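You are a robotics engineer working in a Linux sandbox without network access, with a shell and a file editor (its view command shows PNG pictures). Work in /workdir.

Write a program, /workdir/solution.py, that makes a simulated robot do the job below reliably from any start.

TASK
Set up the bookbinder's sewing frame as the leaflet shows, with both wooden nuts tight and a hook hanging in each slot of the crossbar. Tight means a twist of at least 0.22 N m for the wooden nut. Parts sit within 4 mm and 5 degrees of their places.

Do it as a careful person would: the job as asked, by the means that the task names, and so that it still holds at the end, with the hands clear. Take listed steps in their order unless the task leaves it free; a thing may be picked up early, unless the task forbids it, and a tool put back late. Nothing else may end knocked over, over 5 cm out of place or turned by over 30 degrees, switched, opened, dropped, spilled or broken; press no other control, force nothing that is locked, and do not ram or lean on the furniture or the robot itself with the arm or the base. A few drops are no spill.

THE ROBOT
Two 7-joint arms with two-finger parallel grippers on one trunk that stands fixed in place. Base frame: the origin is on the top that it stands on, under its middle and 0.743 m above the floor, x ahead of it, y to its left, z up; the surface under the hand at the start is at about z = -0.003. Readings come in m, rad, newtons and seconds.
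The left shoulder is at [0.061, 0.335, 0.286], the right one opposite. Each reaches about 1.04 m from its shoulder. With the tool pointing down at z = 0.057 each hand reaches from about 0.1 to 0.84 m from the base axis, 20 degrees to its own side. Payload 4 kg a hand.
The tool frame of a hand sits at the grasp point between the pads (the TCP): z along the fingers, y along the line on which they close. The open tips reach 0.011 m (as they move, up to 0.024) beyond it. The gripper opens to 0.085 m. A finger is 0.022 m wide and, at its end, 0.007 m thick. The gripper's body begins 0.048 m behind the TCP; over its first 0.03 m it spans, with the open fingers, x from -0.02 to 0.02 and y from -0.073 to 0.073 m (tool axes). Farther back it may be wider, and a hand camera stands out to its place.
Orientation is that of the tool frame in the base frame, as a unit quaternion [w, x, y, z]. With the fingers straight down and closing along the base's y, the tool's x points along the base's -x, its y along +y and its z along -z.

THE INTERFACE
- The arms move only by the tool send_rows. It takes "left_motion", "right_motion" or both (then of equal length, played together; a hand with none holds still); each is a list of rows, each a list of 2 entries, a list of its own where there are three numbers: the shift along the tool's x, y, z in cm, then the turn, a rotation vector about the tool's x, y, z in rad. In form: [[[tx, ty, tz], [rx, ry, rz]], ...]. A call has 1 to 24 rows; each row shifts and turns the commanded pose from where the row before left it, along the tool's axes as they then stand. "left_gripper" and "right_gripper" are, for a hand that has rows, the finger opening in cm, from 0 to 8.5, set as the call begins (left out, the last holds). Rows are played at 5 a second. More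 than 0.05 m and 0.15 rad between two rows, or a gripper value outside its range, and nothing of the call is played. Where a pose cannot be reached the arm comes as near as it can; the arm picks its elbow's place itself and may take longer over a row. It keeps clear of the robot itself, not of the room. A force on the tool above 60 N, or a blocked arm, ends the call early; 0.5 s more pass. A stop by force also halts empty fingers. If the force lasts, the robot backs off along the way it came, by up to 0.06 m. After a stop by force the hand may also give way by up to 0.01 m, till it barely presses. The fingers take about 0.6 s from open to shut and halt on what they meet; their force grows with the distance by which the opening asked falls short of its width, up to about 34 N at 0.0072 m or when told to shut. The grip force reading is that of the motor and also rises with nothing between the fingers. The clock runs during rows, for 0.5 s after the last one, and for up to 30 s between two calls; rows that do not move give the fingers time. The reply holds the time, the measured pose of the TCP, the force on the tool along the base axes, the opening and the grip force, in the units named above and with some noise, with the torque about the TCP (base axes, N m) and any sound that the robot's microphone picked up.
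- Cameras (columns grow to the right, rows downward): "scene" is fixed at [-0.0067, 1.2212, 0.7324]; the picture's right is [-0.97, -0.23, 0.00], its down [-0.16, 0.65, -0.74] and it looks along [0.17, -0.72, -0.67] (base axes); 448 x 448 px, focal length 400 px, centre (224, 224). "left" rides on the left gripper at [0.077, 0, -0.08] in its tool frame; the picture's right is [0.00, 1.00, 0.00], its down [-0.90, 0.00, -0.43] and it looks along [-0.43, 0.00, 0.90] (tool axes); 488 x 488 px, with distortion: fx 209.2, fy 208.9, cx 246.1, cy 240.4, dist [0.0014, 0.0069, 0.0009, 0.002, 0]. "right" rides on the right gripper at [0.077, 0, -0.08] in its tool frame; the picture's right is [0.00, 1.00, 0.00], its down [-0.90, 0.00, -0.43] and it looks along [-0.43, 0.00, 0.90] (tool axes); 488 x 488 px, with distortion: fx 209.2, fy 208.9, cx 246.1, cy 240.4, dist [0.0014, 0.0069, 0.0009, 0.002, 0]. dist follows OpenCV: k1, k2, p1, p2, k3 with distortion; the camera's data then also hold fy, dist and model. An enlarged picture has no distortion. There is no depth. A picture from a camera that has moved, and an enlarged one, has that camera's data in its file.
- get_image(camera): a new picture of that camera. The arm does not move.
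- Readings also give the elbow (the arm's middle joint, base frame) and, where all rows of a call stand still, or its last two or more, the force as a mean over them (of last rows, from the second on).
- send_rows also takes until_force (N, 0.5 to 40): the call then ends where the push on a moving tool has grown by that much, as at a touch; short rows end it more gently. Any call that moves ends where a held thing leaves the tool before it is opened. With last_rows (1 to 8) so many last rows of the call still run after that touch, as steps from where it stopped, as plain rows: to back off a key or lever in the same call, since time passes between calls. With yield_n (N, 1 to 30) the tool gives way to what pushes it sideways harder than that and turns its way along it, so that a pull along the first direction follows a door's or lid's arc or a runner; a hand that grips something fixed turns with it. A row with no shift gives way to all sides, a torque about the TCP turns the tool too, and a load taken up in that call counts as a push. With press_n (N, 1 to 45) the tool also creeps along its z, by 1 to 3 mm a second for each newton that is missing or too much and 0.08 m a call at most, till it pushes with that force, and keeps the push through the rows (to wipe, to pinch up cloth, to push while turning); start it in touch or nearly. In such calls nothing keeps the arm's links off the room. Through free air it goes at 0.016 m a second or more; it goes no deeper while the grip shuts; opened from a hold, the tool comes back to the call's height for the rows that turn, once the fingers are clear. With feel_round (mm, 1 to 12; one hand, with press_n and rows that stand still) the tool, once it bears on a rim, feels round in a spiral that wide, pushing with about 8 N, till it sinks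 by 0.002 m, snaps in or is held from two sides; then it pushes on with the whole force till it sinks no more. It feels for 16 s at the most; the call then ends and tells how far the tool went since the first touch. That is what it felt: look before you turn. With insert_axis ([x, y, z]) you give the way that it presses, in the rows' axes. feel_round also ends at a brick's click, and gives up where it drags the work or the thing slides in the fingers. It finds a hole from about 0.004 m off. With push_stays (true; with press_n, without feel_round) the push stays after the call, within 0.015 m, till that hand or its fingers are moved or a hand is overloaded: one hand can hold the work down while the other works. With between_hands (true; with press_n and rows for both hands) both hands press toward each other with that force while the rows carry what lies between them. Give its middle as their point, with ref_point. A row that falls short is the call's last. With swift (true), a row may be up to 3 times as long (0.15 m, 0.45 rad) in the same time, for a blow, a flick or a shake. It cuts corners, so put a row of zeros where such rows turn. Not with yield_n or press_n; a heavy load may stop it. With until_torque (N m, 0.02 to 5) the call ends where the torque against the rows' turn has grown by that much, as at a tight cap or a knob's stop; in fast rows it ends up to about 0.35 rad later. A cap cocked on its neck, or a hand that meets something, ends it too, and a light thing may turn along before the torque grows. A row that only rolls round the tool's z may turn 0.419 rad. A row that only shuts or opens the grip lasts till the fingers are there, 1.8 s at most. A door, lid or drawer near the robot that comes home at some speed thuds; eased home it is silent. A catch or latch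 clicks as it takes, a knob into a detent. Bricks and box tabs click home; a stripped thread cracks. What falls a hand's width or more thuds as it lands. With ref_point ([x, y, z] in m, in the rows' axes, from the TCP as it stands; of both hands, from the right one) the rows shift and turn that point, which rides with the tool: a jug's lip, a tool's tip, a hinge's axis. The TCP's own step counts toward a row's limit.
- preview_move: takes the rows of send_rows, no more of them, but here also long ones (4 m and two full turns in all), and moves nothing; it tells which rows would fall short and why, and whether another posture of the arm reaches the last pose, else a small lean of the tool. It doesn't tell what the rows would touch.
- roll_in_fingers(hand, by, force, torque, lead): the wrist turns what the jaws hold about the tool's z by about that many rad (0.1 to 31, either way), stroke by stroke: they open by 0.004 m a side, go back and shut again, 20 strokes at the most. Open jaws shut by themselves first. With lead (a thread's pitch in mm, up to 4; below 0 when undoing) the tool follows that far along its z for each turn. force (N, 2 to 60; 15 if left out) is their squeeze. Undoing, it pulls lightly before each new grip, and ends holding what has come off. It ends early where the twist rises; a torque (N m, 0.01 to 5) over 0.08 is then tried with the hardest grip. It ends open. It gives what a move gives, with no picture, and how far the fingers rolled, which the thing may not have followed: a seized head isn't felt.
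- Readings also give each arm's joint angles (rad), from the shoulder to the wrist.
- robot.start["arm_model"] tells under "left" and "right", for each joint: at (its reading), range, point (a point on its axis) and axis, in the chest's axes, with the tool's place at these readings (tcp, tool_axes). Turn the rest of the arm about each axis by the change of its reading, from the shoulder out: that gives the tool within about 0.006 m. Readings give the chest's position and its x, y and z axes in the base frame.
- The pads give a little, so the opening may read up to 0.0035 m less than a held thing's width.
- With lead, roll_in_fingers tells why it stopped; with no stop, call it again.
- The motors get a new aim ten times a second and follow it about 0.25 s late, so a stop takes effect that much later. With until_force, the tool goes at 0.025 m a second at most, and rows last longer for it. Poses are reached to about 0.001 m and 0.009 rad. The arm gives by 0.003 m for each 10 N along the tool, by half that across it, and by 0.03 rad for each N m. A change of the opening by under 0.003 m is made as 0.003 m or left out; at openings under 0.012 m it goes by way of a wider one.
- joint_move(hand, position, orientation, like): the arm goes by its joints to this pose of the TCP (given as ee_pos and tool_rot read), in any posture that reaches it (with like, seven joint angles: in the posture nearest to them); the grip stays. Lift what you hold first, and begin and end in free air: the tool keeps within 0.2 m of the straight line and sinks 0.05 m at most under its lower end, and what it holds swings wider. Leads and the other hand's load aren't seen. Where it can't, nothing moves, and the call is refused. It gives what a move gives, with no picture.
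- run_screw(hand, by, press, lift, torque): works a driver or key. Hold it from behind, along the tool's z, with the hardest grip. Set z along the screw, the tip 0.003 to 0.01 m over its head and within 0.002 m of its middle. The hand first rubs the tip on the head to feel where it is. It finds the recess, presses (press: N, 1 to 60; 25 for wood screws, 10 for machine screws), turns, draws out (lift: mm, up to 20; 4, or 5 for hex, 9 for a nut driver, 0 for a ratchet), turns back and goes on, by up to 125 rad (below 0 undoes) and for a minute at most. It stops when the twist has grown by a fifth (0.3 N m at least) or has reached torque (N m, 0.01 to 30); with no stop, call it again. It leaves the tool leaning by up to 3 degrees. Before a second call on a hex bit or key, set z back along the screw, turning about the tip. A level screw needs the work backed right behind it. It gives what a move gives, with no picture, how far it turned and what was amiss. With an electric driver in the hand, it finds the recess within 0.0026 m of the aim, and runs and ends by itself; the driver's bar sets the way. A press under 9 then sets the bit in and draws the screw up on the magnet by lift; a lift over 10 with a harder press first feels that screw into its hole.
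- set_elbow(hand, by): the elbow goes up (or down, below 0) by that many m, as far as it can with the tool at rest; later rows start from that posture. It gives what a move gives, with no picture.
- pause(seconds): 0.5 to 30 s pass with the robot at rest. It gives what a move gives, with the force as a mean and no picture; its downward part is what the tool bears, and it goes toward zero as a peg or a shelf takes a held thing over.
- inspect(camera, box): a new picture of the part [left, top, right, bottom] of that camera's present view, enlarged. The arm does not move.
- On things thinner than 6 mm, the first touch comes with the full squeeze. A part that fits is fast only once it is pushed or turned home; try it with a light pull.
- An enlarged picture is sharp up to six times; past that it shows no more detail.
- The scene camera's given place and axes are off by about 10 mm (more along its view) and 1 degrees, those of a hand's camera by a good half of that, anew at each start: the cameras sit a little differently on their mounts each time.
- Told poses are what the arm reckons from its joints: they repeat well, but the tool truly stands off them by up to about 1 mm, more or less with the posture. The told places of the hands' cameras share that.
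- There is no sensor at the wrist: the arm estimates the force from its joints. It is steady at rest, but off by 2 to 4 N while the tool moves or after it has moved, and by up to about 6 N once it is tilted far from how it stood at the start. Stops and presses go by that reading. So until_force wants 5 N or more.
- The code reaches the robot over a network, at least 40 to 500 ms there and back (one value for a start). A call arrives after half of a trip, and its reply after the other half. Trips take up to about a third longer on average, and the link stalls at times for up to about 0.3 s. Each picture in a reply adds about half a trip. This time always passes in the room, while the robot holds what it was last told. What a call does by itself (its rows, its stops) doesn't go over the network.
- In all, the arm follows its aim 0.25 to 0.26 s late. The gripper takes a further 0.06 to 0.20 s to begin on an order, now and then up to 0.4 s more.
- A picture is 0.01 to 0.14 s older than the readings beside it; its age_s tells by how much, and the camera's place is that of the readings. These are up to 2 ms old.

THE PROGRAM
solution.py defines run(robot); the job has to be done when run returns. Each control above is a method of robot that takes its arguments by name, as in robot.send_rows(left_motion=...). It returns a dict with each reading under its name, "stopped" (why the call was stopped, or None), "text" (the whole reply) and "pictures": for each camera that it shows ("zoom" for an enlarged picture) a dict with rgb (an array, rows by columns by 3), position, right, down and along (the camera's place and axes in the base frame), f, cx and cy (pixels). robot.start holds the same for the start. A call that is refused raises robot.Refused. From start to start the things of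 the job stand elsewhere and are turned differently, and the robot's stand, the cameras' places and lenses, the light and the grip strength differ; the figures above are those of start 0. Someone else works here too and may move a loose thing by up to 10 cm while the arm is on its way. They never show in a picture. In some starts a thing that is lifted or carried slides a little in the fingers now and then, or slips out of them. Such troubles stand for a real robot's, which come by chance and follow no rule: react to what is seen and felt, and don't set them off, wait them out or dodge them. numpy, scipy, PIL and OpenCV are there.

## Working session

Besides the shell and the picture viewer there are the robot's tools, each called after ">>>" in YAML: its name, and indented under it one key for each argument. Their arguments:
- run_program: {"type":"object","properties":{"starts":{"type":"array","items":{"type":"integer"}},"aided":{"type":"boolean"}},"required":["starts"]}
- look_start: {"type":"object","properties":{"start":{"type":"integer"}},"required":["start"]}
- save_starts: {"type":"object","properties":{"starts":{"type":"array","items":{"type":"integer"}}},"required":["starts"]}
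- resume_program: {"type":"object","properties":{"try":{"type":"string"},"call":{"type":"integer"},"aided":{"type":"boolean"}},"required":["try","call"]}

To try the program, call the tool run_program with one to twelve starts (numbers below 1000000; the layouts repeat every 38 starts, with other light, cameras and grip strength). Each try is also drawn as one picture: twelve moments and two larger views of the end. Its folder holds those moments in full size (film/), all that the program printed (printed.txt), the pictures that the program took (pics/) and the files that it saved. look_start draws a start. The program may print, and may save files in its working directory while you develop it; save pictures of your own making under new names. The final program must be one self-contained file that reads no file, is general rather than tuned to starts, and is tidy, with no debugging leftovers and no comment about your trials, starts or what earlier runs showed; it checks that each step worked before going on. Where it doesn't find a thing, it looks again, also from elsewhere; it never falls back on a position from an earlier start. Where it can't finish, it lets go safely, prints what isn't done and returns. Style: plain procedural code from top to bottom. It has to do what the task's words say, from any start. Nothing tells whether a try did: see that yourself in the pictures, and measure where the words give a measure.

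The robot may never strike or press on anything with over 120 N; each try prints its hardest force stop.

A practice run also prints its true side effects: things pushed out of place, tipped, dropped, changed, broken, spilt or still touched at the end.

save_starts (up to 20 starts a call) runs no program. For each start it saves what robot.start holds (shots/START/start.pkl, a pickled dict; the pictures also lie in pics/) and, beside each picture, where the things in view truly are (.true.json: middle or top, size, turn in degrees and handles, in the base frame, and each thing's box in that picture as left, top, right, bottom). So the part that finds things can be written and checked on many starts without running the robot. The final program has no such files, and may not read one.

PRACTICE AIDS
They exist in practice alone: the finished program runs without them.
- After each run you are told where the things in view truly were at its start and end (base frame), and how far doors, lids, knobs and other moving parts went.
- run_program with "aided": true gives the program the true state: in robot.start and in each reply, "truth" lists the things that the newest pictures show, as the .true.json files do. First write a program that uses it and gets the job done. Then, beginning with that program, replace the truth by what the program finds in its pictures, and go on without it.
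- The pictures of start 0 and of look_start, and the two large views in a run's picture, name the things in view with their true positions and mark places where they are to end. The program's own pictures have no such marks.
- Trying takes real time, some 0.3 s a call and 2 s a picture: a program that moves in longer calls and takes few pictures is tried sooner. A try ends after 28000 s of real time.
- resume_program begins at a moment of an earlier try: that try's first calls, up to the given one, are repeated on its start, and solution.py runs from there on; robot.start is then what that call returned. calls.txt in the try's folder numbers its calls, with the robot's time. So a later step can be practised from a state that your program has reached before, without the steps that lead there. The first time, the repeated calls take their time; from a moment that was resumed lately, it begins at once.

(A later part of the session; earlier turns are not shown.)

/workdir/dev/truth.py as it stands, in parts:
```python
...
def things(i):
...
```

```bash
cd /workdir; cat src/b_see.py
```

```text
# ---------------------------------------------------------------- pictures

def new_picture(hand, data):
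    told = shift(*data["position"])
    told[:3, :3] = Rotation.from_matrix(np.column_stack([data["right"], data["down"], data["along"]])).as_matrix()
    log = np.log(np.asarray(data["rgb"], np.float32) + 12)
    picture = SimpleNamespace(
        hand=hand, told=told, pose=told @ job.mount[hand], log=log, grey=log.mean(2), size=log.shape[0],
        focal=np.array([data["f"], data.get("fy", data["f"])]), centre=np.array([data["cx"], data["cy"]]) - 0.5,
        distortion=data.get("dist", [0] * 5), fingers=moved(tool_now(hand), finger_balls(opening_now(hand))))
    mask_fingers(picture)
    return picture


def mask_fingers(picture):
    """Marks the pixels that look past the fingers."""
    pixels = (np.arange(picture.size // 4) * 4 + 1.5)
    rays = unit(np.c_[(grid(pixels, pixels)[:, ::-1] - picture.centre) / picture.focal, np.ones(len(pixels) ** 2)])
    balls = moved(inv(picture.pose), picture.fingers)
    hit = norm(np.cross(rays[:, None], balls[:, :3]), axis=-1) < balls[:, 3] + 0.002
    free = (~hit.any(1)).reshape(len(pixels), -1).astype(np.uint8)
    picture.free = np.pad(cv2.resize(free, (picture.size,) * 2)[3:-3, 3:-3], 3)


def snap(hand):
    return new_picture(hand, job.robot.get_image(camera=hand)["pictures"][hand])


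def project(picture, points):
    local = (points - picture.pose[:3, 3]) @ picture.pose[:3, :3]
    x, y = np.moveaxis(local[..., :2] / np.maximum(local[..., 2:], 1e-3), -1, 0)
    k1, k2, p1, p2, k3 = picture.distortion
    r = np.minimum(x * x + y * y, 4)
    gain = 1 + r * (k1 + r * (k2 + r * k3))
    bent = np.stack([x * gain + 2 * p1 * x * y + p2 * (r + 2 * x * x), y * gain + 2 * p2 * x * y + p1 * (r + 2 * y * y)], -1)
    return np.clip(bent * picture.focal + picture.centre, -9999, 9999).astype(np.float32)


def sample(image, pixels):
    """The image's values at pixels, of any shape; zero outside it."""
    flat = pixels.reshape(-1, 2)
    padded = np.pad(flat, ((0, 512 - len(flat) % 512), (0, 0))).reshape(-1, 512, 2)
    values = cv2.remap(image, padded, None, cv2.INTER_LINEAR).reshape(-1, *image.shape[2:])
    return values[:len(flat)].reshape(pixels.shape[:-1] + image.shape[2:])


def plane(xs, ys, z):
    return np.stack(np.broadcast_arrays(xs[:, None], ys, z), -1)


def texture(picture, points):
    """The fine detail that the picture shows at a 2-D array of points, and where it shows them."""
    pixels = project(picture, points)
    grey = cv2.GaussianBlur(cv2.remap(picture.grey, pixels, None, cv2.INTER_LINEAR, borderMode=cv2.BORDER_REPLICATE), (0, 0), 0.7)
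    free = cv2.erode(sample(picture.free, pixels), np.ones((7, 7)))
    return np.clip(128 + 350 * (grey - cv2.GaussianBlur(grey, (0, 0), 5)), 0, 255).astype(np.uint8), free


def calibrate(hand, pictures):
    """Finds how the camera sits on the hand: rays to the same feature from two pictures have to meet."""
    middle, span = np.mean([picture.told[:2, 3] for picture in pictures], 0), np.arange(-0.7, 0.7, 0.002)
    sift = cv2.SIFT_create(1200, contrastThreshold=0.02, enable_precise_upscale=True)
    features = []
    for picture in pictures:
        keys, looks = sift.detectAndCompute(*texture(picture, plane(middle[0] + span, middle[1] + span, 0.0)))
        if len(keys) > 10:
            spots = np.array([[*(middle + span[0] + 0.002 * np.array(key.pt[::-1])), 0] for key in keys])
            features.append((picture.told, spots, unit(apply(inv(picture.pose), spots)), looks))
    pairs = []
    for i, (pose_a, spots_a, rays_a, looks_a) in enumerate(features):
        for pose_b, spots_b, rays_b, looks_b in features[:i]:
            if norm(pose_a[:3, 3] - pose_b[:3, 3]) > 0.03:
                pairs += [(pose_a, pose_b, rays_a[best.queryIdx], rays_b[best.trainIdx])
                          for best, second in cv2.BFMatcher().knnMatch(looks_a, looks_b, k=2)
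                          if best.distance < 0.75 * second.distance
                          and norm(spots_a[best.queryIdx] - spots_b[best.trainIdx]) < 0.08]
    if len(pairs) < 60:
        raise Trouble(f"the {hand} camera sees too little to be calibrated")
    poses_a, poses_b, rays_a, rays_b = map(np.array, zip(*pairs))

    def misses(step, tolerance):
        a, b = poses_a @ motion(step), poses_b @ motion(step)
        base = unit(b[:, :3, 3] - a[:, :3, 3])
        ray_a, ray_b = np.einsum("nij,nj->ni", a[:, :3, :3], rays_a), np.einsum("nij,nj->ni", b[:, :3, :3], rays_b)
        spread = np.hypot(norm(np.cross(base, ray_a), axis=1), norm(np.cross(base, ray_b), axis=1))
        return np.r_[(np.cross(ray_a, ray_b) * base).sum(1) / spread / tolerance, step / 0.02]

    step = np.zeros(6)
    for tolerance in (0.005, 0.001):
        step = least_squares(misses, step, args=(tolerance,), loss="cauchy", x_scale=0.01).x
    job.mount[hand] = motion(step)
    for picture in pictures:
        picture.pose = picture.told @ job.mount[hand]
        mask_fingers(picture)


# ---------------------------------------------------------------- the map of the table

def stereo(first, second, focal=200, half=300):
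    """The points that two pictures agree on."""
    base = second.pose[:3, 3] - first.pose[:3, 3]
    across = unit(base)
    down = unit(across * across[2] - [0, 0, 1])
    span = np.arange(-half, half) / focal
    rays = down + span[:, None, None] * np.cross(down, across) + span[:, None] * across
    (left, left_free), (right, right_free) = (texture(p, p.pose[:3, 3] + rays) for p in (first, second))
    most = 16 * int(focal * norm(base) / 0.15 / 16 + 1)
    matcher = cv2.StereoSGBM_create(0, most, 7, P1=400, P2=2500, disp12MaxDiff=1, uniquenessRatio=15,
                                    speckleWindowSize=150, speckleRange=1)
    disparity = matcher.compute(*(np.pad(np.where(free, image, 128), ((0, 0), (most, 0)), constant_values=128)
                                  for image, free in ((left, left_free), (right, right_free))))[:, most:] / 16
    rows, columns = np.indices(disparity.shape)
    partners = np.dstack([columns - disparity, rows]).astype(np.float32)
    a, b = left - np.float32(128), sample(right, partners) - np.float32(128)
    likeness = cv2.blur(a * b, (9, 9)) / np.sqrt(cv2.blur(a * a, (9, 9)) * cv2.blur(b * b, (9, 9)) + 1)
    good = (disparity > 3) & (left_free > 0) & (sample(right_free, partners) > 0) & (likeness > 0.6)
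    return first.pose[:3, 3] + rays[good] * (focal * norm(base) / disparity[good, None])


def add_to_map(picture):
    """Pairs a picture with its nearest forerunners and notes the voxels that they show."""
    apart = [norm(picture.pose[:2, 3] - other.pose[:2, 3]) for other in job.pictures]
    arms = np.vstack([arm_balls(hand, joints_now(hand), WIDE_OPEN) for hand in SIDE] + [TRUNK_BALLS])
    depth = np.full((picture.size // 4,) * 2, 9, np.float32)
    for k in [k for k in np.argsort(apart) if 0.06 < apart[k] < 0.24][:3]:
        points = stereo(picture, job.pictures[k])
        column, row = (project(picture, points) / 4).astype(int).T
        np.minimum.at(depth, (row, column), norm(points - picture.pose[:3, 3], axis=1))
        voxels = np.unique(np.round(points / VOXEL).astype(np.int16), axis=0)
        on_robot = (norm(voxels[:, None] * VOXEL - arms[:, :3], axis=-1) < arms[:, 3] + 0.035).any(1)
        job.votes.append(voxels[~on_robot])
    picture.depth = cv2.erode(depth % 9, np.ones((2, 2)))
    job.pictures.append(picture)


def rebuild_map():
    """A voxel counts if two pairs saw it and few pictures saw through it; the room ends where the table does."""
    voxels, votes = np.unique(np.vstack(job.votes), axis=0, return_counts=True)
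    points, votes = voxels[votes > 1] * VOXEL, votes[votes > 1]
    seen_through = sum(sample(picture.depth, project(picture, points) / 4 - 0.5)
                       > norm(points - picture.pose[:3, 3], axis=1) + 0.04 for picture in job.pictures)
    points = points[seen_through < votes / 2]
    points = points[cKDTree(points).query(points, 8)[0][:, -1] < 0.025]
    height = points[:, 2] - job.table
    job.cloud = points
    job.obstacles = cKDTree(points[height > 0.018])
    job.ground = cKDTree(points[np.abs(height) < 0.016, :2])
    job.room = ConvexHull(np.vstack([job.known_free, job.ground.data])).equations


def first_look(hand):
    """Rolls and tilts the hand above where it starts, which calibrates its camera and begins the map."""
    azimuth, radius = polar(hand, job.aim[hand])
    radius, way = min(radius, 0.48), np.sign(-joints_now(hand)[6])
    views = [(0, roll * way, 0) for roll in (2.4, 1.2, 0, -1.2, -2.4)]
    views += [(-0.09, -2.1 * way, -0.45), (-0.06, -1.57 * way, -0.3), (-0.1, -1.0 * way, 0.45), (-0.12, -1.57 * way, 0)]
    pictures = []
    for nearer, roll, tilt in views:
        swing(hand, station(hand, azimuth, radius + nearer, SURVEY_HEIGHT, roll, tilt))
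        pictures.append(snap(hand))
    calibrate(hand, pictures)
    for picture in pictures:
        add_to_map(picture)
    rebuild_map()


def sweep(hand):
    """Takes pictures from high above every free stretch of the table that the hand can reach."""
    roll = np.copysign(1.57, -joints_now(hand)[6])
    poses = np.array([station(hand, azimuth, radius, SURVEY_HEIGHT, roll)
                      for radius in (0.3, 0.44, 0.56) for azimuth in np.arange(-0.9, 1.7, 0.07 / radius)])
    while len(poses):
        eyes = apply(poses, np.array([[0.077, 0, -0.08]]))[:, 0, :2]
        fresh = cKDTree([picture.pose[:2, 3] for picture in job.pictures]).query(eyes)[0] > 0.12
        over_table = job.ground.query(eyes)[0] < 0.12
        useful = fresh & over_table & (crowding(hand, posture(hand, poses), WIDE_OPEN, 0.09) < 0.3)
        if not useful.any():
            break
        k = np.where(useful, norm(poses[:, :3, 3] - job.aim[hand][:3, 3], axis=1), np.inf).argmin()
        if find_way(hand, poses[k]):
            travel(hand, poses[k])
            add_to_map(snap(hand))
            rebuild_map()
        poses = np.delete(poses, k, 0)


def survey():
    for hand in SIDE:
        slide(hand, shift(z=SURVEY_HEIGHT - job.aim[hand][2, 3]) @ job.aim[hand], 0.04)
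    for hand in SIDE:
        first_look(hand)
    for hand in SIDE:
        park(OTHER[hand])
        sweep(hand)


def begin(robot):
    job.robot, job.reading = robot, robot.start
    job.aim = {hand: tool_now(hand) for hand in SIDE}
    job.mount = {hand: np.eye(4) for hand in SIDE}
    job.held = {hand: None for hand in SIDE}
    job.parts, job.pictures, job.votes = [], [], []
    job.table, job.scale = 0.0, 1.0
    around = turn("z", np.arange(8) * np.pi / 4)[:, :2, 0]
    job.known_free = np.vstack([job.aim[hand][:2, 3] + 0.15 * around for hand in SIDE]
                               + [SHOULDER[hand][:2] + [-0.15, 0] + 0.3 * around for hand in SIDE])
```

```bash
cd /workdir; cat src/c_parts.py; cat dev/off.py dev/t1.py dev/build.py solution.py
```

```text
# ---------------------------------------------------------------- the parts' shapes, at their nominal size

def line(start, end, radius=0.0):
    """Edge points (position, direction, radius); with a radius, the edge is one flank of a rod."""
    start, way = np.array(start, float), np.subtract(end, start)
    count = int(np.clip(norm(way) / 0.003, 3, 8) + norm(way) / 0.02)
    spots = start + way * np.linspace(0.12, 0.88, count)[:, None]
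    return np.c_[spots, np.tile([*unit(way), radius], (count, 1))]


def rod(radius, bottom, top):
    return np.vstack([line((0, 0, bottom), (0, 0, top), side * radius) for side in (1, -1)])


def ring(radius, z, x=0.0, count=24):
    axes = turn("z", np.arange(count) * 2 * np.pi / count)
    return np.c_[radius * axes[:, :3, 0] + [x, 0, z], axes[:, :3, 1], np.zeros(count)]


def oblong(half_x, half_y, z, x=0.0, y=0.0):
    corners = [(x + i * half_x, y + j * half_y, z) for i, j in ((1, 1), (-1, 1), (-1, -1), (1, -1))]
    return np.vstack([line(corners[k - 1], corners[k]) for k in range(4)])


def bow(radius, z, wire):
    """Both flanks of the lower half of a wire ring in the x-z plane."""
    axes = turn("y", np.linspace(0.2, np.pi - 0.2, 9))
    return np.vstack([np.c_[radius * axes[:, :3, 0] + [0, 0, z], axes[:, :3, 2], np.full(9, side * wire)]
                      for side in (1, -1)])


POST_X, SLOT_X = (-0.135, 0.135), (-0.063, 0.0, 0.063)
BED_HEIGHT, TENON, SHOULDER_HEIGHT, UPRIGHT_HEIGHT, BAR_HEIGHT, STAND_HEIGHT = 0.034, 0.026, 0.177, 0.2125, 0.02, 0.076

# Origins: the middle of the bed's slot, on its top; the underside of a hook's knob; else the middle of the underside.
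EDGES = {
    "bed": np.vstack([oblong(0.17, 0.095, 0, y=-0.049), oblong(0.104, 0.0037, 0)]
                     + [oblong(0.0106, 0.0106, 0, x) for x in POST_X]),
    "upright": np.vstack([rod(0.012, 0.04, 0.164), rod(0.007, 0.178, 0.2), ring(0.017, TENON), ring(0.017, 0.034),
                          ring(0.016, 0.17), ring(0.016, SHOULDER_HEIGHT)]),
    "tenon": np.vstack([oblong(0.0097, 0.0097, 0)]
                       + [line((x, y, 0), (x, y, 0.02)) for x, y in grid([-0.0097, 0.0097], [-0.0097, 0.0097])]),
    "crossbar": np.vstack([oblong(0.16, 0.017, BAR_HEIGHT)] + [ring(0.0078, BAR_HEIGHT, x, 12) for x in POST_X]
                          + [oblong(0.0126, 0.0036, BAR_HEIGHT, x) for x in SLOT_X]),
    "nut": np.vstack([ring(0.02, 0), ring(0.02, 0.019), ring(0.0155, 0.025), rod(0.02, 0, 0.019)]),
    "hook": np.vstack([ring(0.01, 0), ring(0.01, 0.016), rod(0.01, 0, 0.016)]),
    "rail": np.vstack([line((-0.035, y, 0), (0.035, y, 0)) for y in (-0.017, 0.017)]),
    "wire": np.vstack([rod(0.00175, -0.032, -0.002), bow(0.0078, -0.0425, 0.00175)]),
}
# Solid pieces on a part's z axis: bottom, top, half length, half width (0 for a round piece).
SOLIDS = {
    "bed": [],
    "upright": [(0, TENON, 0.0097, 0.0097), (TENON, 0.034, 0.017, 0), (0.034, 0.17, 0.012, 0),
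                (0.17, SHOULDER_HEIGHT, 0.016, 0), (SHOULDER_HEIGHT, UPRIGHT_HEIGHT, 0.007, 0)],
    "crossbar": [(0, BAR_HEIGHT, 0.16, 0.017)],
    "nut": [(0, 0.019, 0.02, 0), (0.019, 0.025, 0.0155, 0)],
    "hook": [(0, 0.016, 0.01, 0)],
}
BALLS = {
    "bed": np.zeros((0, 4)),
    "upright": np.array([[0, 0, z, 0.016] for z in np.linspace(0.016, 0.176, 9)] + [[0, 0, 0.204, 0.009]]),
    "crossbar": np.array([[x, 0, 0.01, 0.018] for x in np.linspace(-0.145, 0.145, 15)]),
    "nut": np.array([[0, 0, 0.01, 0.02]]),
    "hook": np.array([[0, 0, z, 0.011] for z in (0.007, -0.018, -0.042)]),
}


def new_part(kind, pose):
    return SimpleNamespace(kind=kind, pose=pose, in_hand=None, seat=None)


def part_balls(part):
    return moved(part.pose, BALLS[part.kind] * job.scale)


def inside(part, points, slack):
    x, y, z = np.moveaxis(np.abs(apply(inv(part.pose), points) / job.scale + [0, 0, 1]) - [0, 0, 1], -1, 0)
    result = np.zeros(points.shape[:-1], bool)
    for bottom, top, length, width in SOLIDS[part.kind]:
        across = np.maximum(x - length, y - width) if width else np.hypot(x, y) - length
        result |= np.maximum(across, np.maximum(bottom - z, z - top)) < slack
    return result


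# ---------------------------------------------------------------- measuring a part

def outline(picture, pose, edges):
    """Where edges lie as seen from a picture: points, their directions, the ways across them and a pixel's size."""
    centres = apply(pose, edges[:, :3] * job.scale)
    along = edges[:, 3:6] @ np.swapaxes(pose[..., :3, :3], -1, -2)
    sight = centres - picture.pose[:3, 3]
    across = unit(np.cross(along, sight))
    pixel = np.abs(sight @ picture.pose[:3, 2])[..., None] / picture.focal[0]
    return centres + across * edges[:, 6:] * job.scale, along, across, pixel


def in_sight(picture, part, points):
    rays = points[:, None] + unit(picture.pose[:3, 3] - points)[:, None] * np.geomspace(0.001, 0.25, 120)[:, None]
    free = (sample(picture.free, project(picture, points)) > 0) & ~inside(part, rays, -0.0002).any(1)
    for other in job.parts:
        if other is not part and norm(other.pose[:3, 3] - part.pose[:3, 3]) < 0.4:
            free &= ~inside(other, rays[:, 25:], 0.001).any(1)
    return free


def fit(part, pictures, leeway, reaches, edges=None):
    """Moves a part until its edges lie on those in the pictures; returns the share of them that is there.

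    leeway holds how far it may be off: three shifts and three turns in the base frame, and its size.
    """
    edges = EDGES[part.kind] if edges is None else edges
    offsets, travelled = np.linspace(-2, 2, 65), np.zeros(7)
    slope = cv2.getGaussianKernel(13, 2)[:, 0] * np.arange(-6, 7) / 0.8
    for reach in reaches:
        strengths, rates = [], []
        for picture in pictures:
            seen = in_sight(picture, part, outline(picture, part.pose, edges)[0])
            points, along, across, pixel = outline(picture, part.pose, edges[seen])
            width = np.maximum(reach, 2.5 * pixel)
            patch = (points[:, None, None] + (across * width)[:, None, None] * offsets[:, None, None]
                     + (along * np.maximum(pixel, 0.0002))[:, None, None] * np.arange(-2, 3)[:, None])
            profiles = sample(picture.log, project(picture, patch)).mean(2)
            strengths.append((correlate1d(profiles, slope, axis=1, mode="nearest") ** 2).sum(-1))
            arms = points - part.pose[:3, 3]
            rates.append(np.c_[across, np.cross(arms, across), (arms * across).sum(1)] * leeway / width)
        strength, rate = np.vstack(strengths), np.vstack(rates)
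        if len(rate) < 12:
            return 0.0
        strength /= strength.max(1, keepdims=True) + 0.002
        step = np.zeros(7)
        for blur in np.geomspace(1, 0.35, 12):
            weights = strength * np.exp(-0.5 * ((offsets - (rate @ step)[:, None]) / blur) ** 2)
            weight = weights.sum(1) + 1e-9
            step = np.linalg.solve(rate.T * weight @ rate / weight.mean() + np.eye(7) * blur**2,
                                   rate.T @ (weights @ offsets) / weight.mean() - travelled * blur**2)
        travelled += step
        origin = shift(*part.pose[:3, 3])
        part.pose = origin @ motion(step * leeway) @ inv(origin) @ part.pose
        job.scale *= 1 + step[6] * leeway[6]
    near = np.abs(offsets - (rate @ step)[:, None]) < 0.3
    return float(((strength * near).max(1) > 0.4).mean())


# ---------------------------------------------------------------- finding a part

def overhead(pictures, points):
    """Log colours relative to the table at a level 2-D array of points, blended from the pictures above them."""
    ground = np.c_[job.ground.data, np.full(job.ground.n, job.table)]
    total, weights = 0, 1e-9
    for picture in pictures:
        pixels = project(picture, ground[norm(ground[:, :2] - picture.pose[:2, 3], axis=1) < 0.45])
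        table = sample(picture.log, pixels)[sample(picture.free, pixels) > 0]
        if len(table):
            pixels = project(picture, points)
            weight = (sample(picture.free, pixels) * unit(picture.pose[:3, 3] - points)[..., 2] ** 12)[..., None]
            total, weights = total + (sample(picture.log, pixels) - np.median(table, 0)) * weight, weights + weight
    return total / weights


def circle(radius, count):
    return radius * turn("z", np.arange(count) * 2 * np.pi / count)[:, :2, 0]


# Height above the origin, weights of red, green and blue, spots that are dark in that mix, spots that are light.
MARKS = {
    "bed": (0, [0.4, 0.4, 0.2], grid([-0.135, -0.085, -0.04, 0, 0.04, 0.085, 0.135], [0]),
            np.vstack([grid([-0.135, -0.08, 0, 0.08, 0.135], [-0.02, 0.02]), grid([-0.156, -0.115, 0.115, 0.156], [0])])),
    "crossbar": (BAR_HEIGHT, [0.4, 0.4, 0.2], grid(POST_X + SLOT_X, [0]),
                 np.vstack([grid(SLOT_X, [-0.01, 0.01]), grid([-0.1, -0.032, 0.032, 0.1], [0])])),
    "nut": (0.018, [-0.6, 1.4, 0], np.vstack([[0, 0], circle(0.013, 8)]), circle(0.031, 16)),
    "hook": (0.012, [-0.5, -0.5, 1], np.vstack([[0, 0], circle(0.005, 4)]), circle(0.018, 10)),
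}


def marked_poses(kind, pictures, corners, z):
    """Level poses at height z, scored by how well they show the part's dark and light marks."""
    height, mix, dark, light = MARKS[kind]
    points = plane(*(np.arange(low, high, 0.002) for low, high in zip(*corners)), z + height * job.scale)
    image = (overhead(pictures, points) @ mix).astype(np.float32)
    smooth = cv2.GaussianBlur(image, (0, 0), 5 if kind == "nut" else 2.5)
    pits = np.argwhere((smooth == cv2.erode(smooth, np.ones((5, 5)))) & (smooth < cv2.blur(image, (31, 31)) - 0.06))
    seeds = (pits[:, None] + grid([-1, 0, 1], [-1, 0, 1])).reshape(-1, 2).astype(np.float32)
    yaws = np.arange(0, 2 * np.pi, 0.012) if kind in ("bed", "crossbar") else [0]
    options = grid(yaws, np.arange(0.9, 1.11, 0.04) if kind == "bed" else [job.scale])
    scores = []
    for yaw, size in options:
        to_cells = turn("z", -yaw)[:2, :2] * size / 0.002
        dim, bright = (sample(image, (seeds[:, None] + np.float32((spots - dark[0]) @ to_cells))[..., ::-1])
                       for spots in (dark, light))
        scores.append(np.sort(bright, 1)[:, len(light) // 8] - dim.max(1))
    yaw, size = options[np.argmax(scores, 0)].T
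    poses = shift(*(corners[0] + 0.002 * seeds).T, z) @ turn("z", yaw) @ shift(-dark[0, 0] * size)
    return poses, np.max(scores, 0)


def rod_scores(pictures, poses):
    """Scores poses of an upright: clear edges on both flanks of a plain body, in most pictures."""
    edges = np.array([[0, 0, z, 0, 0, 1, 0] for z in np.linspace(0.05, 0.155, 6)])
    scores = []
    for picture in pictures:
        centres, _, across, pixel = outline(picture, poses, edges)
        seen = (sample(picture.free, project(picture, centres)) > 0).all(1)
        offsets = 0.012 * job.scale * np.array([-1, -1, -0.3, 0.3, 1, 1]) + pixel[seen] * [-1.3, 1.3, 0, 0, -1.3, 1.3]
        colours = sample(picture.log, project(picture, centres[seen, :, None] + across[seen, :, None] * offsets[..., None]))
        left, right = (np.sort(norm(colours[:, :, k] - colours[:, :, k + 1], axis=-1), 1)[:, 1:4].mean(1) for k in (0, 4))
        mottle = norm(np.diff(colours[:, :, 2:4].mean(2), 2, axis=1), axis=-1).mean(1)
        scores.append(np.full(len(poses), np.nan))
        scores[-1][seen] = np.sqrt(np.minimum(left, 0.3) * np.minimum(right, 0.3)) - 0.5 * mottle
    count = np.isfinite(scores).sum(0)
    return np.where(count > 1, np.nansum(scores, 0) / (count + 2), -1)


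def peaks(poses, scores, count, apart):
    chosen = []
    scores = scores.copy()
    while len(chosen) < count and len(scores) and scores.max() > 0:
        k = scores.argmax()
        chosen.append((poses[k], scores[k]))
        scores[norm(poses[:, :2, 3] - poses[k, :2, 3], axis=1) < apart] = -1
    return chosen
import sys,os; sys.path.insert(0,'/workdir/dev'); os.system('python /workdir/dev/build.py')
import main as M, pickle, numpy as np, time, cv2, glob
from mont import mont
from truth import things
np.set_printoptions(precision=4,suppress=True,linewidth=200,legacy='1.25')
j=M.job
def load(run):
    d=pickle.load(open(f'/workdir/runs/{run}/survey.pkl','rb'))
    class R: start=d['reading']
    M.begin(R); j.mount=d['mount']; j.votes=d['votes'] if 'depths' in d else []; j.cloud=d['cloud']; j.known_free=d['known_free']
    for hand,data,reading in d['raw']:
        j.reading=reading; p=M.new_picture(hand,data); p.rgb=data['rgb']
        if 'depths' in d: p.depth=d['depths'][len(j.pictures)]; j.pictures.append(p)
        else: M.add_to_map(p)
    if 'depths' not in d:
        d['depths']=[p.depth for p in j.pictures]; d['votes']=j.votes; pickle.dump(d,open(f'/workdir/runs/{run}/survey.pkl','wb'))
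    j.reading=d['reading']; M.rebuild_map()
    T=list(d['truth']); i=int(run.split('start')[1])%38
    for t in things(i if i!=9 else 47):
        if not any(t['name']==u['name'] and np.allclose(t['centre'][:2],u['centre'][:2],atol=.004) for u in T): T.append(t)
    return T
def topview(T=(),k=2):
    X=j.cloud; H=np.full((220,140),-1.,np.float32); i=np.round((X[:,1]+1)/.01).astype(int); c=np.round((X[:,0]+.3)/.01).astype(int); ok=(i>=0)&(c>=0)&(i<220)&(c<140)
    np.maximum.at(H,(i[ok],c[ok]),X[ok,2]); v=cv2.applyColorMap(np.clip((H+.05)*255/.35,0,255).astype(np.uint8),cv2.COLORMAP_TURBO)[...,::-1]*(H>-.5)[...,None]
    G=M.grid(np.arange(220)*.01-1,np.arange(140)*.01-.3)[:,::-1]; out=((G@j.room[:,:2].T+j.room[:,2]).max(1)>0).reshape(220,140); v[out&(H<-.5)]=70
    v=cv2.resize(v.astype(np.uint8),None,fx=k,fy=k,interpolation=0); px=lambda p:(int((p[0]+.305)*100*k),int((p[1]+1.005)*100*k))
    for t in T:
        if t['name'] in('wooden nut','frame upright','crossbar','tape hook'): cv2.circle(v,px(t['centre']),4,(255,255,255))
    for p in j.pictures: cv2.circle(v,px(p.pose[:3,3]),1,(255,0,255),-1)
    return np.ascontiguousarray(v[::-1])
RUNS=sorted([f.split('/')[3] for f in glob.glob('/workdir/runs/014_*/survey.pkl')],key=lambda r:int(r.split('start')[1]))

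NAME={'bed':'sewing frame bed','upright':'frame upright','crossbar':'crossbar','nut':'wooden nut','hook':'tape hook'}
def truepose(kind,t,s):
    c=np.array(t['centre']); T=M.shift(*c)@M.turn('z',np.radians(t['yaw']))
    if kind=='upright' and t['tilt']>45: T=T@M.turn('x',-np.pi/2)
    return T@M.shift(*(np.array({'bed':(0,.049,.017),'upright':(0,0,-.10625),'crossbar':(0,0,-.01),'nut':(0,0,-.0125),'hook':(0,0,.018)}[kind])*s))
def tscale(T): b=[t for t in T if t['name']=='sewing frame bed'][0]; return b['size'][0]/.34,b['foot_top_z'][0]
from off import *
import copy
for r in RUNS[int(sys.argv[1])::2]:
    T=load(r); s,j.table=tscale(T)
    G=j.ground.data; corners=(G.min(0),G.max(0)); out=[]
    for kind,z,n in (('bed',.034,1),('crossbar',0,1),('nut',0,2),('hook',.076,3),('upright',0,2)):
        j.scale=1 if kind=='bed' else s; t=time.time()
        if kind=='upright':
            xy=M.grid(*[np.arange(a,b,.004) for a,b in zip(*corners)]); xy=xy[j.ground.query(xy)[0]<.05]; poses=M.shift(*xy.T,j.table); sc=M.rod_scores(j.pictures,poses)
        else: poses,sc=M.marked_poses(kind,j.pictures,corners,j.table+z*j.scale)
        tr=[truepose(kind,t,s) for t in T if t['name']==NAME[kind]]
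        o=[]
        for P,v in M.peaks(poses,sc,n+2*(n>1),.035):
            pics=sorted(j.pictures,key=lambda p:np.linalg.norm(p.pose[:2,3]-P[:2,3])); pics=[p for p in pics if M.sample(p.free,M.project(p,P[None,:3,3]))[0]][:8]
            best=(-1,)
            for yaw in {'bed':(0,np.pi),'hook':np.arange(0,3.1,.4)}.get(kind,(0,)):
                part=M.new_part(kind,P@M.turn('z',yaw)); j.scale=1 if kind=='bed' else s
                sup=M.fit(part,pics,np.array([.005,.005,.003,0,0,.15 if kind=='hook' else .03,.05*(kind=='bed')]),(.012,.006,.003) if kind=='bed' else (.006,.003),np.vstack([M.EDGES['hook'],M.EDGES['rail']]) if kind=='hook' else None)
                if sup>best[0]: best=(sup,part.pose,j.scale)
            q=min(tr,key=lambda q:np.linalg.norm(P[:2,3]-q[:2,3])); e=(best[1][:3,3]-q[:3,3])*1000; dy=(np.degrees(M.rotation_vector(np.linalg.inv(q)@best[1])[2])+90)%180-90
            o.append('%.2f/%.2f'%(v,best[0])+('[%.0f %.0f %.0f'%tuple(e)+(' %.0fd'%dy if kind in('bed','hook','crossbar') else '')+(' s%.3f'%(best[2]/s) if kind=='bed' else '')+']' if np.linalg.norm(e)<25 else ''))
        out.append(kind+' '+' '.join(o)+' (%.0fs)'%(time.time()-t))
    print(r[4:],'\n   '.join([' | '.join(out[:3]),' | '.join(out[3:])]),flush=True)
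import glob
open('/workdir/dev/main.py','w').write(''.join(open(f).read() for f in sorted(glob.glob('/workdir/src/*.py'))))
import sys; sys.path.insert(0,'/workdir/dev')
import pickle,time
import numpy as np
import main as M
def run(robot):
    raw=[]; truth=list(robot.start.get('truth',[]))
    gi=robot.get_image
    def snap(hand):
        r=gi(camera=hand); d=r['pictures'][hand]
        for t in r.get('truth',[]):
            if not any(t['name']==u['name'] and np.allclose(t['centre'],u['centre'],atol=.003) for u in truth): truth.append(t)
        raw.append((hand,dict(d,rgb=np.asarray(d['rgb'],np.uint8)),{k:v for k,v in M.job.reading.items() if k not in('pictures','text','truth')}))
        return M.new_picture(hand,d)
    M.snap=snap
    M.begin(robot); t=time.process_time()
    try: M.survey()
    except M.Trouble as e: print('TROUBLE',e)
    j=M.job
    pickle.dump(dict(raw=raw,truth=truth,mount=j.mount,votes=j.votes,cloud=j.cloud,known_free=j.known_free,reading={k:v for k,v in j.reading.items() if k not in('pictures','text','truth')}),open('survey.pkl','wb'))
    print(len(raw),'pictures; cpu',time.process_time()-t)
```

View /workdir/start0/pics/000_scene.png

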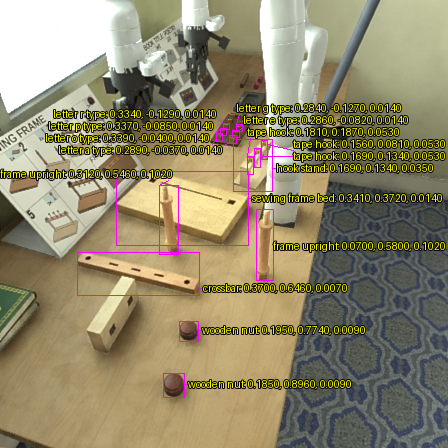

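```bash
cd /workdir; cat dev/mont.py dev/truth.py; ls runs/006_start4 runs/006_start4/pics | head -60; python - <<'E'
import sys; sys.path.insert(0,'dev')
from truth import things
for t in things(4): print(t)
E
```

```text
import sys
from PIL import Image, ImageDraw
def mont(files,out,cols=4,size=None,labels=None):
    ims=[Image.open(f).convert('RGB') if isinstance(f,str) else Image.fromarray(f) for f in files]
    if size: ims=[i.resize((size,int(size*i.height/i.width)),Image.LANCZOS) for i in ims]
    w=max(i.width for i in ims);h=max(i.height for i in ims)
    rows=(len(ims)+cols-1)//cols
    M=Image.new('RGB',(w*cols,h*rows))
    d=ImageDraw.Draw(M)
    for k,i in enumerate(ims):
        M.paste(i,((k%cols)*w,(k//cols)*h))
        t=labels[k] if labels else (files[k][-30:] if isinstance(files[k],str) else str(k))
        d.text(((k%cols)*w+3,(k//cols)*h+3),str(t),fill=(255,0,255))
    M.save(out)
if __name__=='__main__':
    mont(sys.argv[4:],sys.argv[1],int(sys.argv[2]),int(sys.argv[3]) or None)
import json,os,glob,pickle
import numpy as np
def things(i):
    out=[]
    for c in ('scene','left','right'):
        f=f'/workdir/shots/{i}/pics/000_{c}.true.json'
        if not os.path.exists(f): continue
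        for t in json.load(open(f))['things']:
            if not any(t['name']==u['name'] and t['centre']==u['centre'] for u in out): out.append(t)
    return out
runs/006_start4:
calls.txt
film
film.png
pics
printed.txt
solution.py

runs/006_start4/pics:
000_left.json
000_left.png
000_right.json
000_right.png
000_scene.json
000_scene.png
044_left.json
044_left.png
045_zoom.json
045_zoom.png
048_left.json
048_left.png
049_zoom.json
049_zoom.png
053_left.json
053_left.png
054_zoom.json
054_zoom.png
055_zoom.json
055_zoom.png
056_zoom.json
056_zoom.png
057_zoom.json
057_zoom.png
063_left.json
063_left.png
064_zoom.json
064_zoom.png
069_right.json
069_right.png
070_zoom.json
070_zoom.png
071_zoom.json
071_zoom.png
074_right.json
074_right.png
075_zoom.json
075_zoom.png
076_zoom.json
076_zoom.png
{'name': 'sewing frame bed', 'centre': [0.451, 0.342, 0.015], 'size': [0.365, 0.204, 0.036], 'yaw': 133.0, 'tilt': 0, 'foot_top_z': [-0.004, 0.033], 'box': [199, 167, 374, 301]}
{'name': 'frame upright', 'centre': [0.463, 0.722, 0.11], 'size': [0.036, 0.036, 0.228], 'yaw': 68.0, 'tilt': 0, 'foot_top_z': [-0.004, 0.224], 'box': [274, 303, 302, 388]}
{'name': 'frame upright', 'centre': [0.571, 0.758, 0.11], 'size': [0.036, 0.036, 0.228], 'yaw': -169.0, 'tilt': 0, 'foot_top_z': [-0.004, 0.224], 'box': [209, 321, 233, 404]}
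{'name': 'crossbar', 'centre': [0.782, 0.538, 0.007], 'size': [0.343, 0.036, 0.021], 'yaw': 51.0, 'tilt': 0, 'foot_top_z': [-0.004, 0.018], 'box': [51, 240, 190, 354]}
{'name': 'tape hook', 'centre': [0.255, 0.205, 0.057], 'size': [0.022, 0.02, 0.074], 'yaw': -122.0, 'tilt': 0, 'foot_top_z': [0.02, 0.094], 'box': [358, 162, 368, 174]}
{'name': 'tape hook', 'centre': [0.224, 0.155, 0.057], 'size': [0.022, 0.02, 0.074], 'yaw': -122.0, 'tilt': 0, 'foot_top_z': [0.02, 0.094], 'box': [368, 150, 377, 161]}
{'name': 'tape hook', 'centre': [0.193, 0.104, 0.057], 'size': [0.022, 0.02, 0.074], 'yaw': -122.0, 'tilt': 0, 'foot_top_z': [0.02, 0.094], 'box': [377, 138, 386, 149]}
{'name': 'wooden nut', 'centre': [0.412, 0.606, 0.01], 'size': [0.043, 0.043, 0.027], 'yaw': -13.0, 'tilt': 0, 'foot_top_z': [-0.004, 0.023], 'box': [298, 313, 319, 337]}
{'name': 'wooden nut', 'centre': [0.601, 0.622, 0.01], 'size': [0.043, 0.043, 0.027], 'yaw': 80.0, 'tilt': 0, 'foot_top_z': [-0.004, 0.023], 'box': [199, 317, 219, 341]}
{'name': 'hook stand', 'centre': [0.224, 0.155, 0.037], 'size': [0.204, 0.086, 0.082], 'yaw': -122.0, 'tilt': 0, 'foot_top_z': [-0.004, 0.078], 'box': [334, 136, 397, 211]}
{'name': 'leaflet', 'centre': [0.649, 0.044, 0.136], 'size': [0.442, 0.203, 0.279], 'yaw': -135.0, 'tilt': 0, 'foot_top_z': [-0.004, 0.276], 'box': [111, 27, 287, 209]}
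{'name': 'letter o type', 'centre': [0.18, -0.05, 0.013], 'size': [0.016, 0.02, 0.023], 'yaw': -131.0, 'tilt': 0, 'foot_top_z': [0.002, 0.025], 'box': [366, 127, 376, 138]}
{'name': 'letter a type', 'centre': [0.142, -0.017, 0.013], 'size': [0.018, 0.02, 0.023], 'yaw': -131.0, 'tilt': 0, 'foot_top_z': [0.002, 0.025]}
{'name': 'letter p type', 'centre': [0.151, -0.084, 0.013], 'size': [0.015, 0.02, 0.023], 'yaw': -131.0, 'tilt': 0, 'foot_top_z': [0.002, 0.025], 'box': [375, 121, 385, 131]}
{'name': 'letter e type', 'centre': [0.113, -0.051, 0.013], 'size': [0.015, 0.02, 0.023], 'yaw': -131.0, 'tilt': 0, 'foot_top_z': [0.002, 0.025], 'box': [390, 127, 400, 138]}
{'name': 'letter r type', 'centre': [0.121, -0.118, 0.013], 'size': [0.017, 0.02, 0.023], 'yaw': -131.0, 'tilt': 0, 'foot_top_z': [0.002, 0.025], 'box': [383, 114, 393, 125]}
```

```bash
cd /workdir; python dev/mont.py /tmp/m.png 4 400 runs/006_start4/pics/0{44_left,45_zoom,49_zoom,54_zoom,55_zoom,56_zoom,57_zoom,64_zoom,69_right,70_zoom,71_zoom,75_zoom}.png; cat runs/006_start4/pics/070_zoom.json; cat runs/006_start4/pics/069_right.json; grep -n inspect runs/006_start4/calls.txt | head
```

```text
{"position": [0.3921, 0.0708, 0.2213], "right": [-0.4437, -0.8961, -0.0052], "down": [-0.5969, 0.2913, 0.7476], "along": [-0.6684, 0.3348, -0.6641], "f": 554.0, "cx": 244.3, "cy": 243.5, "age_s": 0.043}{"position": [0.392, 0.0708, 0.221], "right": [-0.4442, -0.8959, -0.0046], "down": [-0.5964, 0.2919, 0.7478], "along": [-0.6686, 0.3349, -0.6639], "f": 209.2, "cx": 246.1, "cy": 240.4, "fy": 208.9, "dist": [0.0014, 0.0069, 0.0009, 0.002, 0], "model": "radial", "age_s": 0.023}38:38 43.6 s inspect
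41:41 47.8 s inspect
45:45 54.3 s inspect
46:46 54.8 s inspect
47:47 55.4 s inspect
48:48 55.9 s inspect
53:53 64.8 s inspect
58:58 75.4 s inspect
59:59 75.9 s inspect
62:62 79.0 s inspect
```

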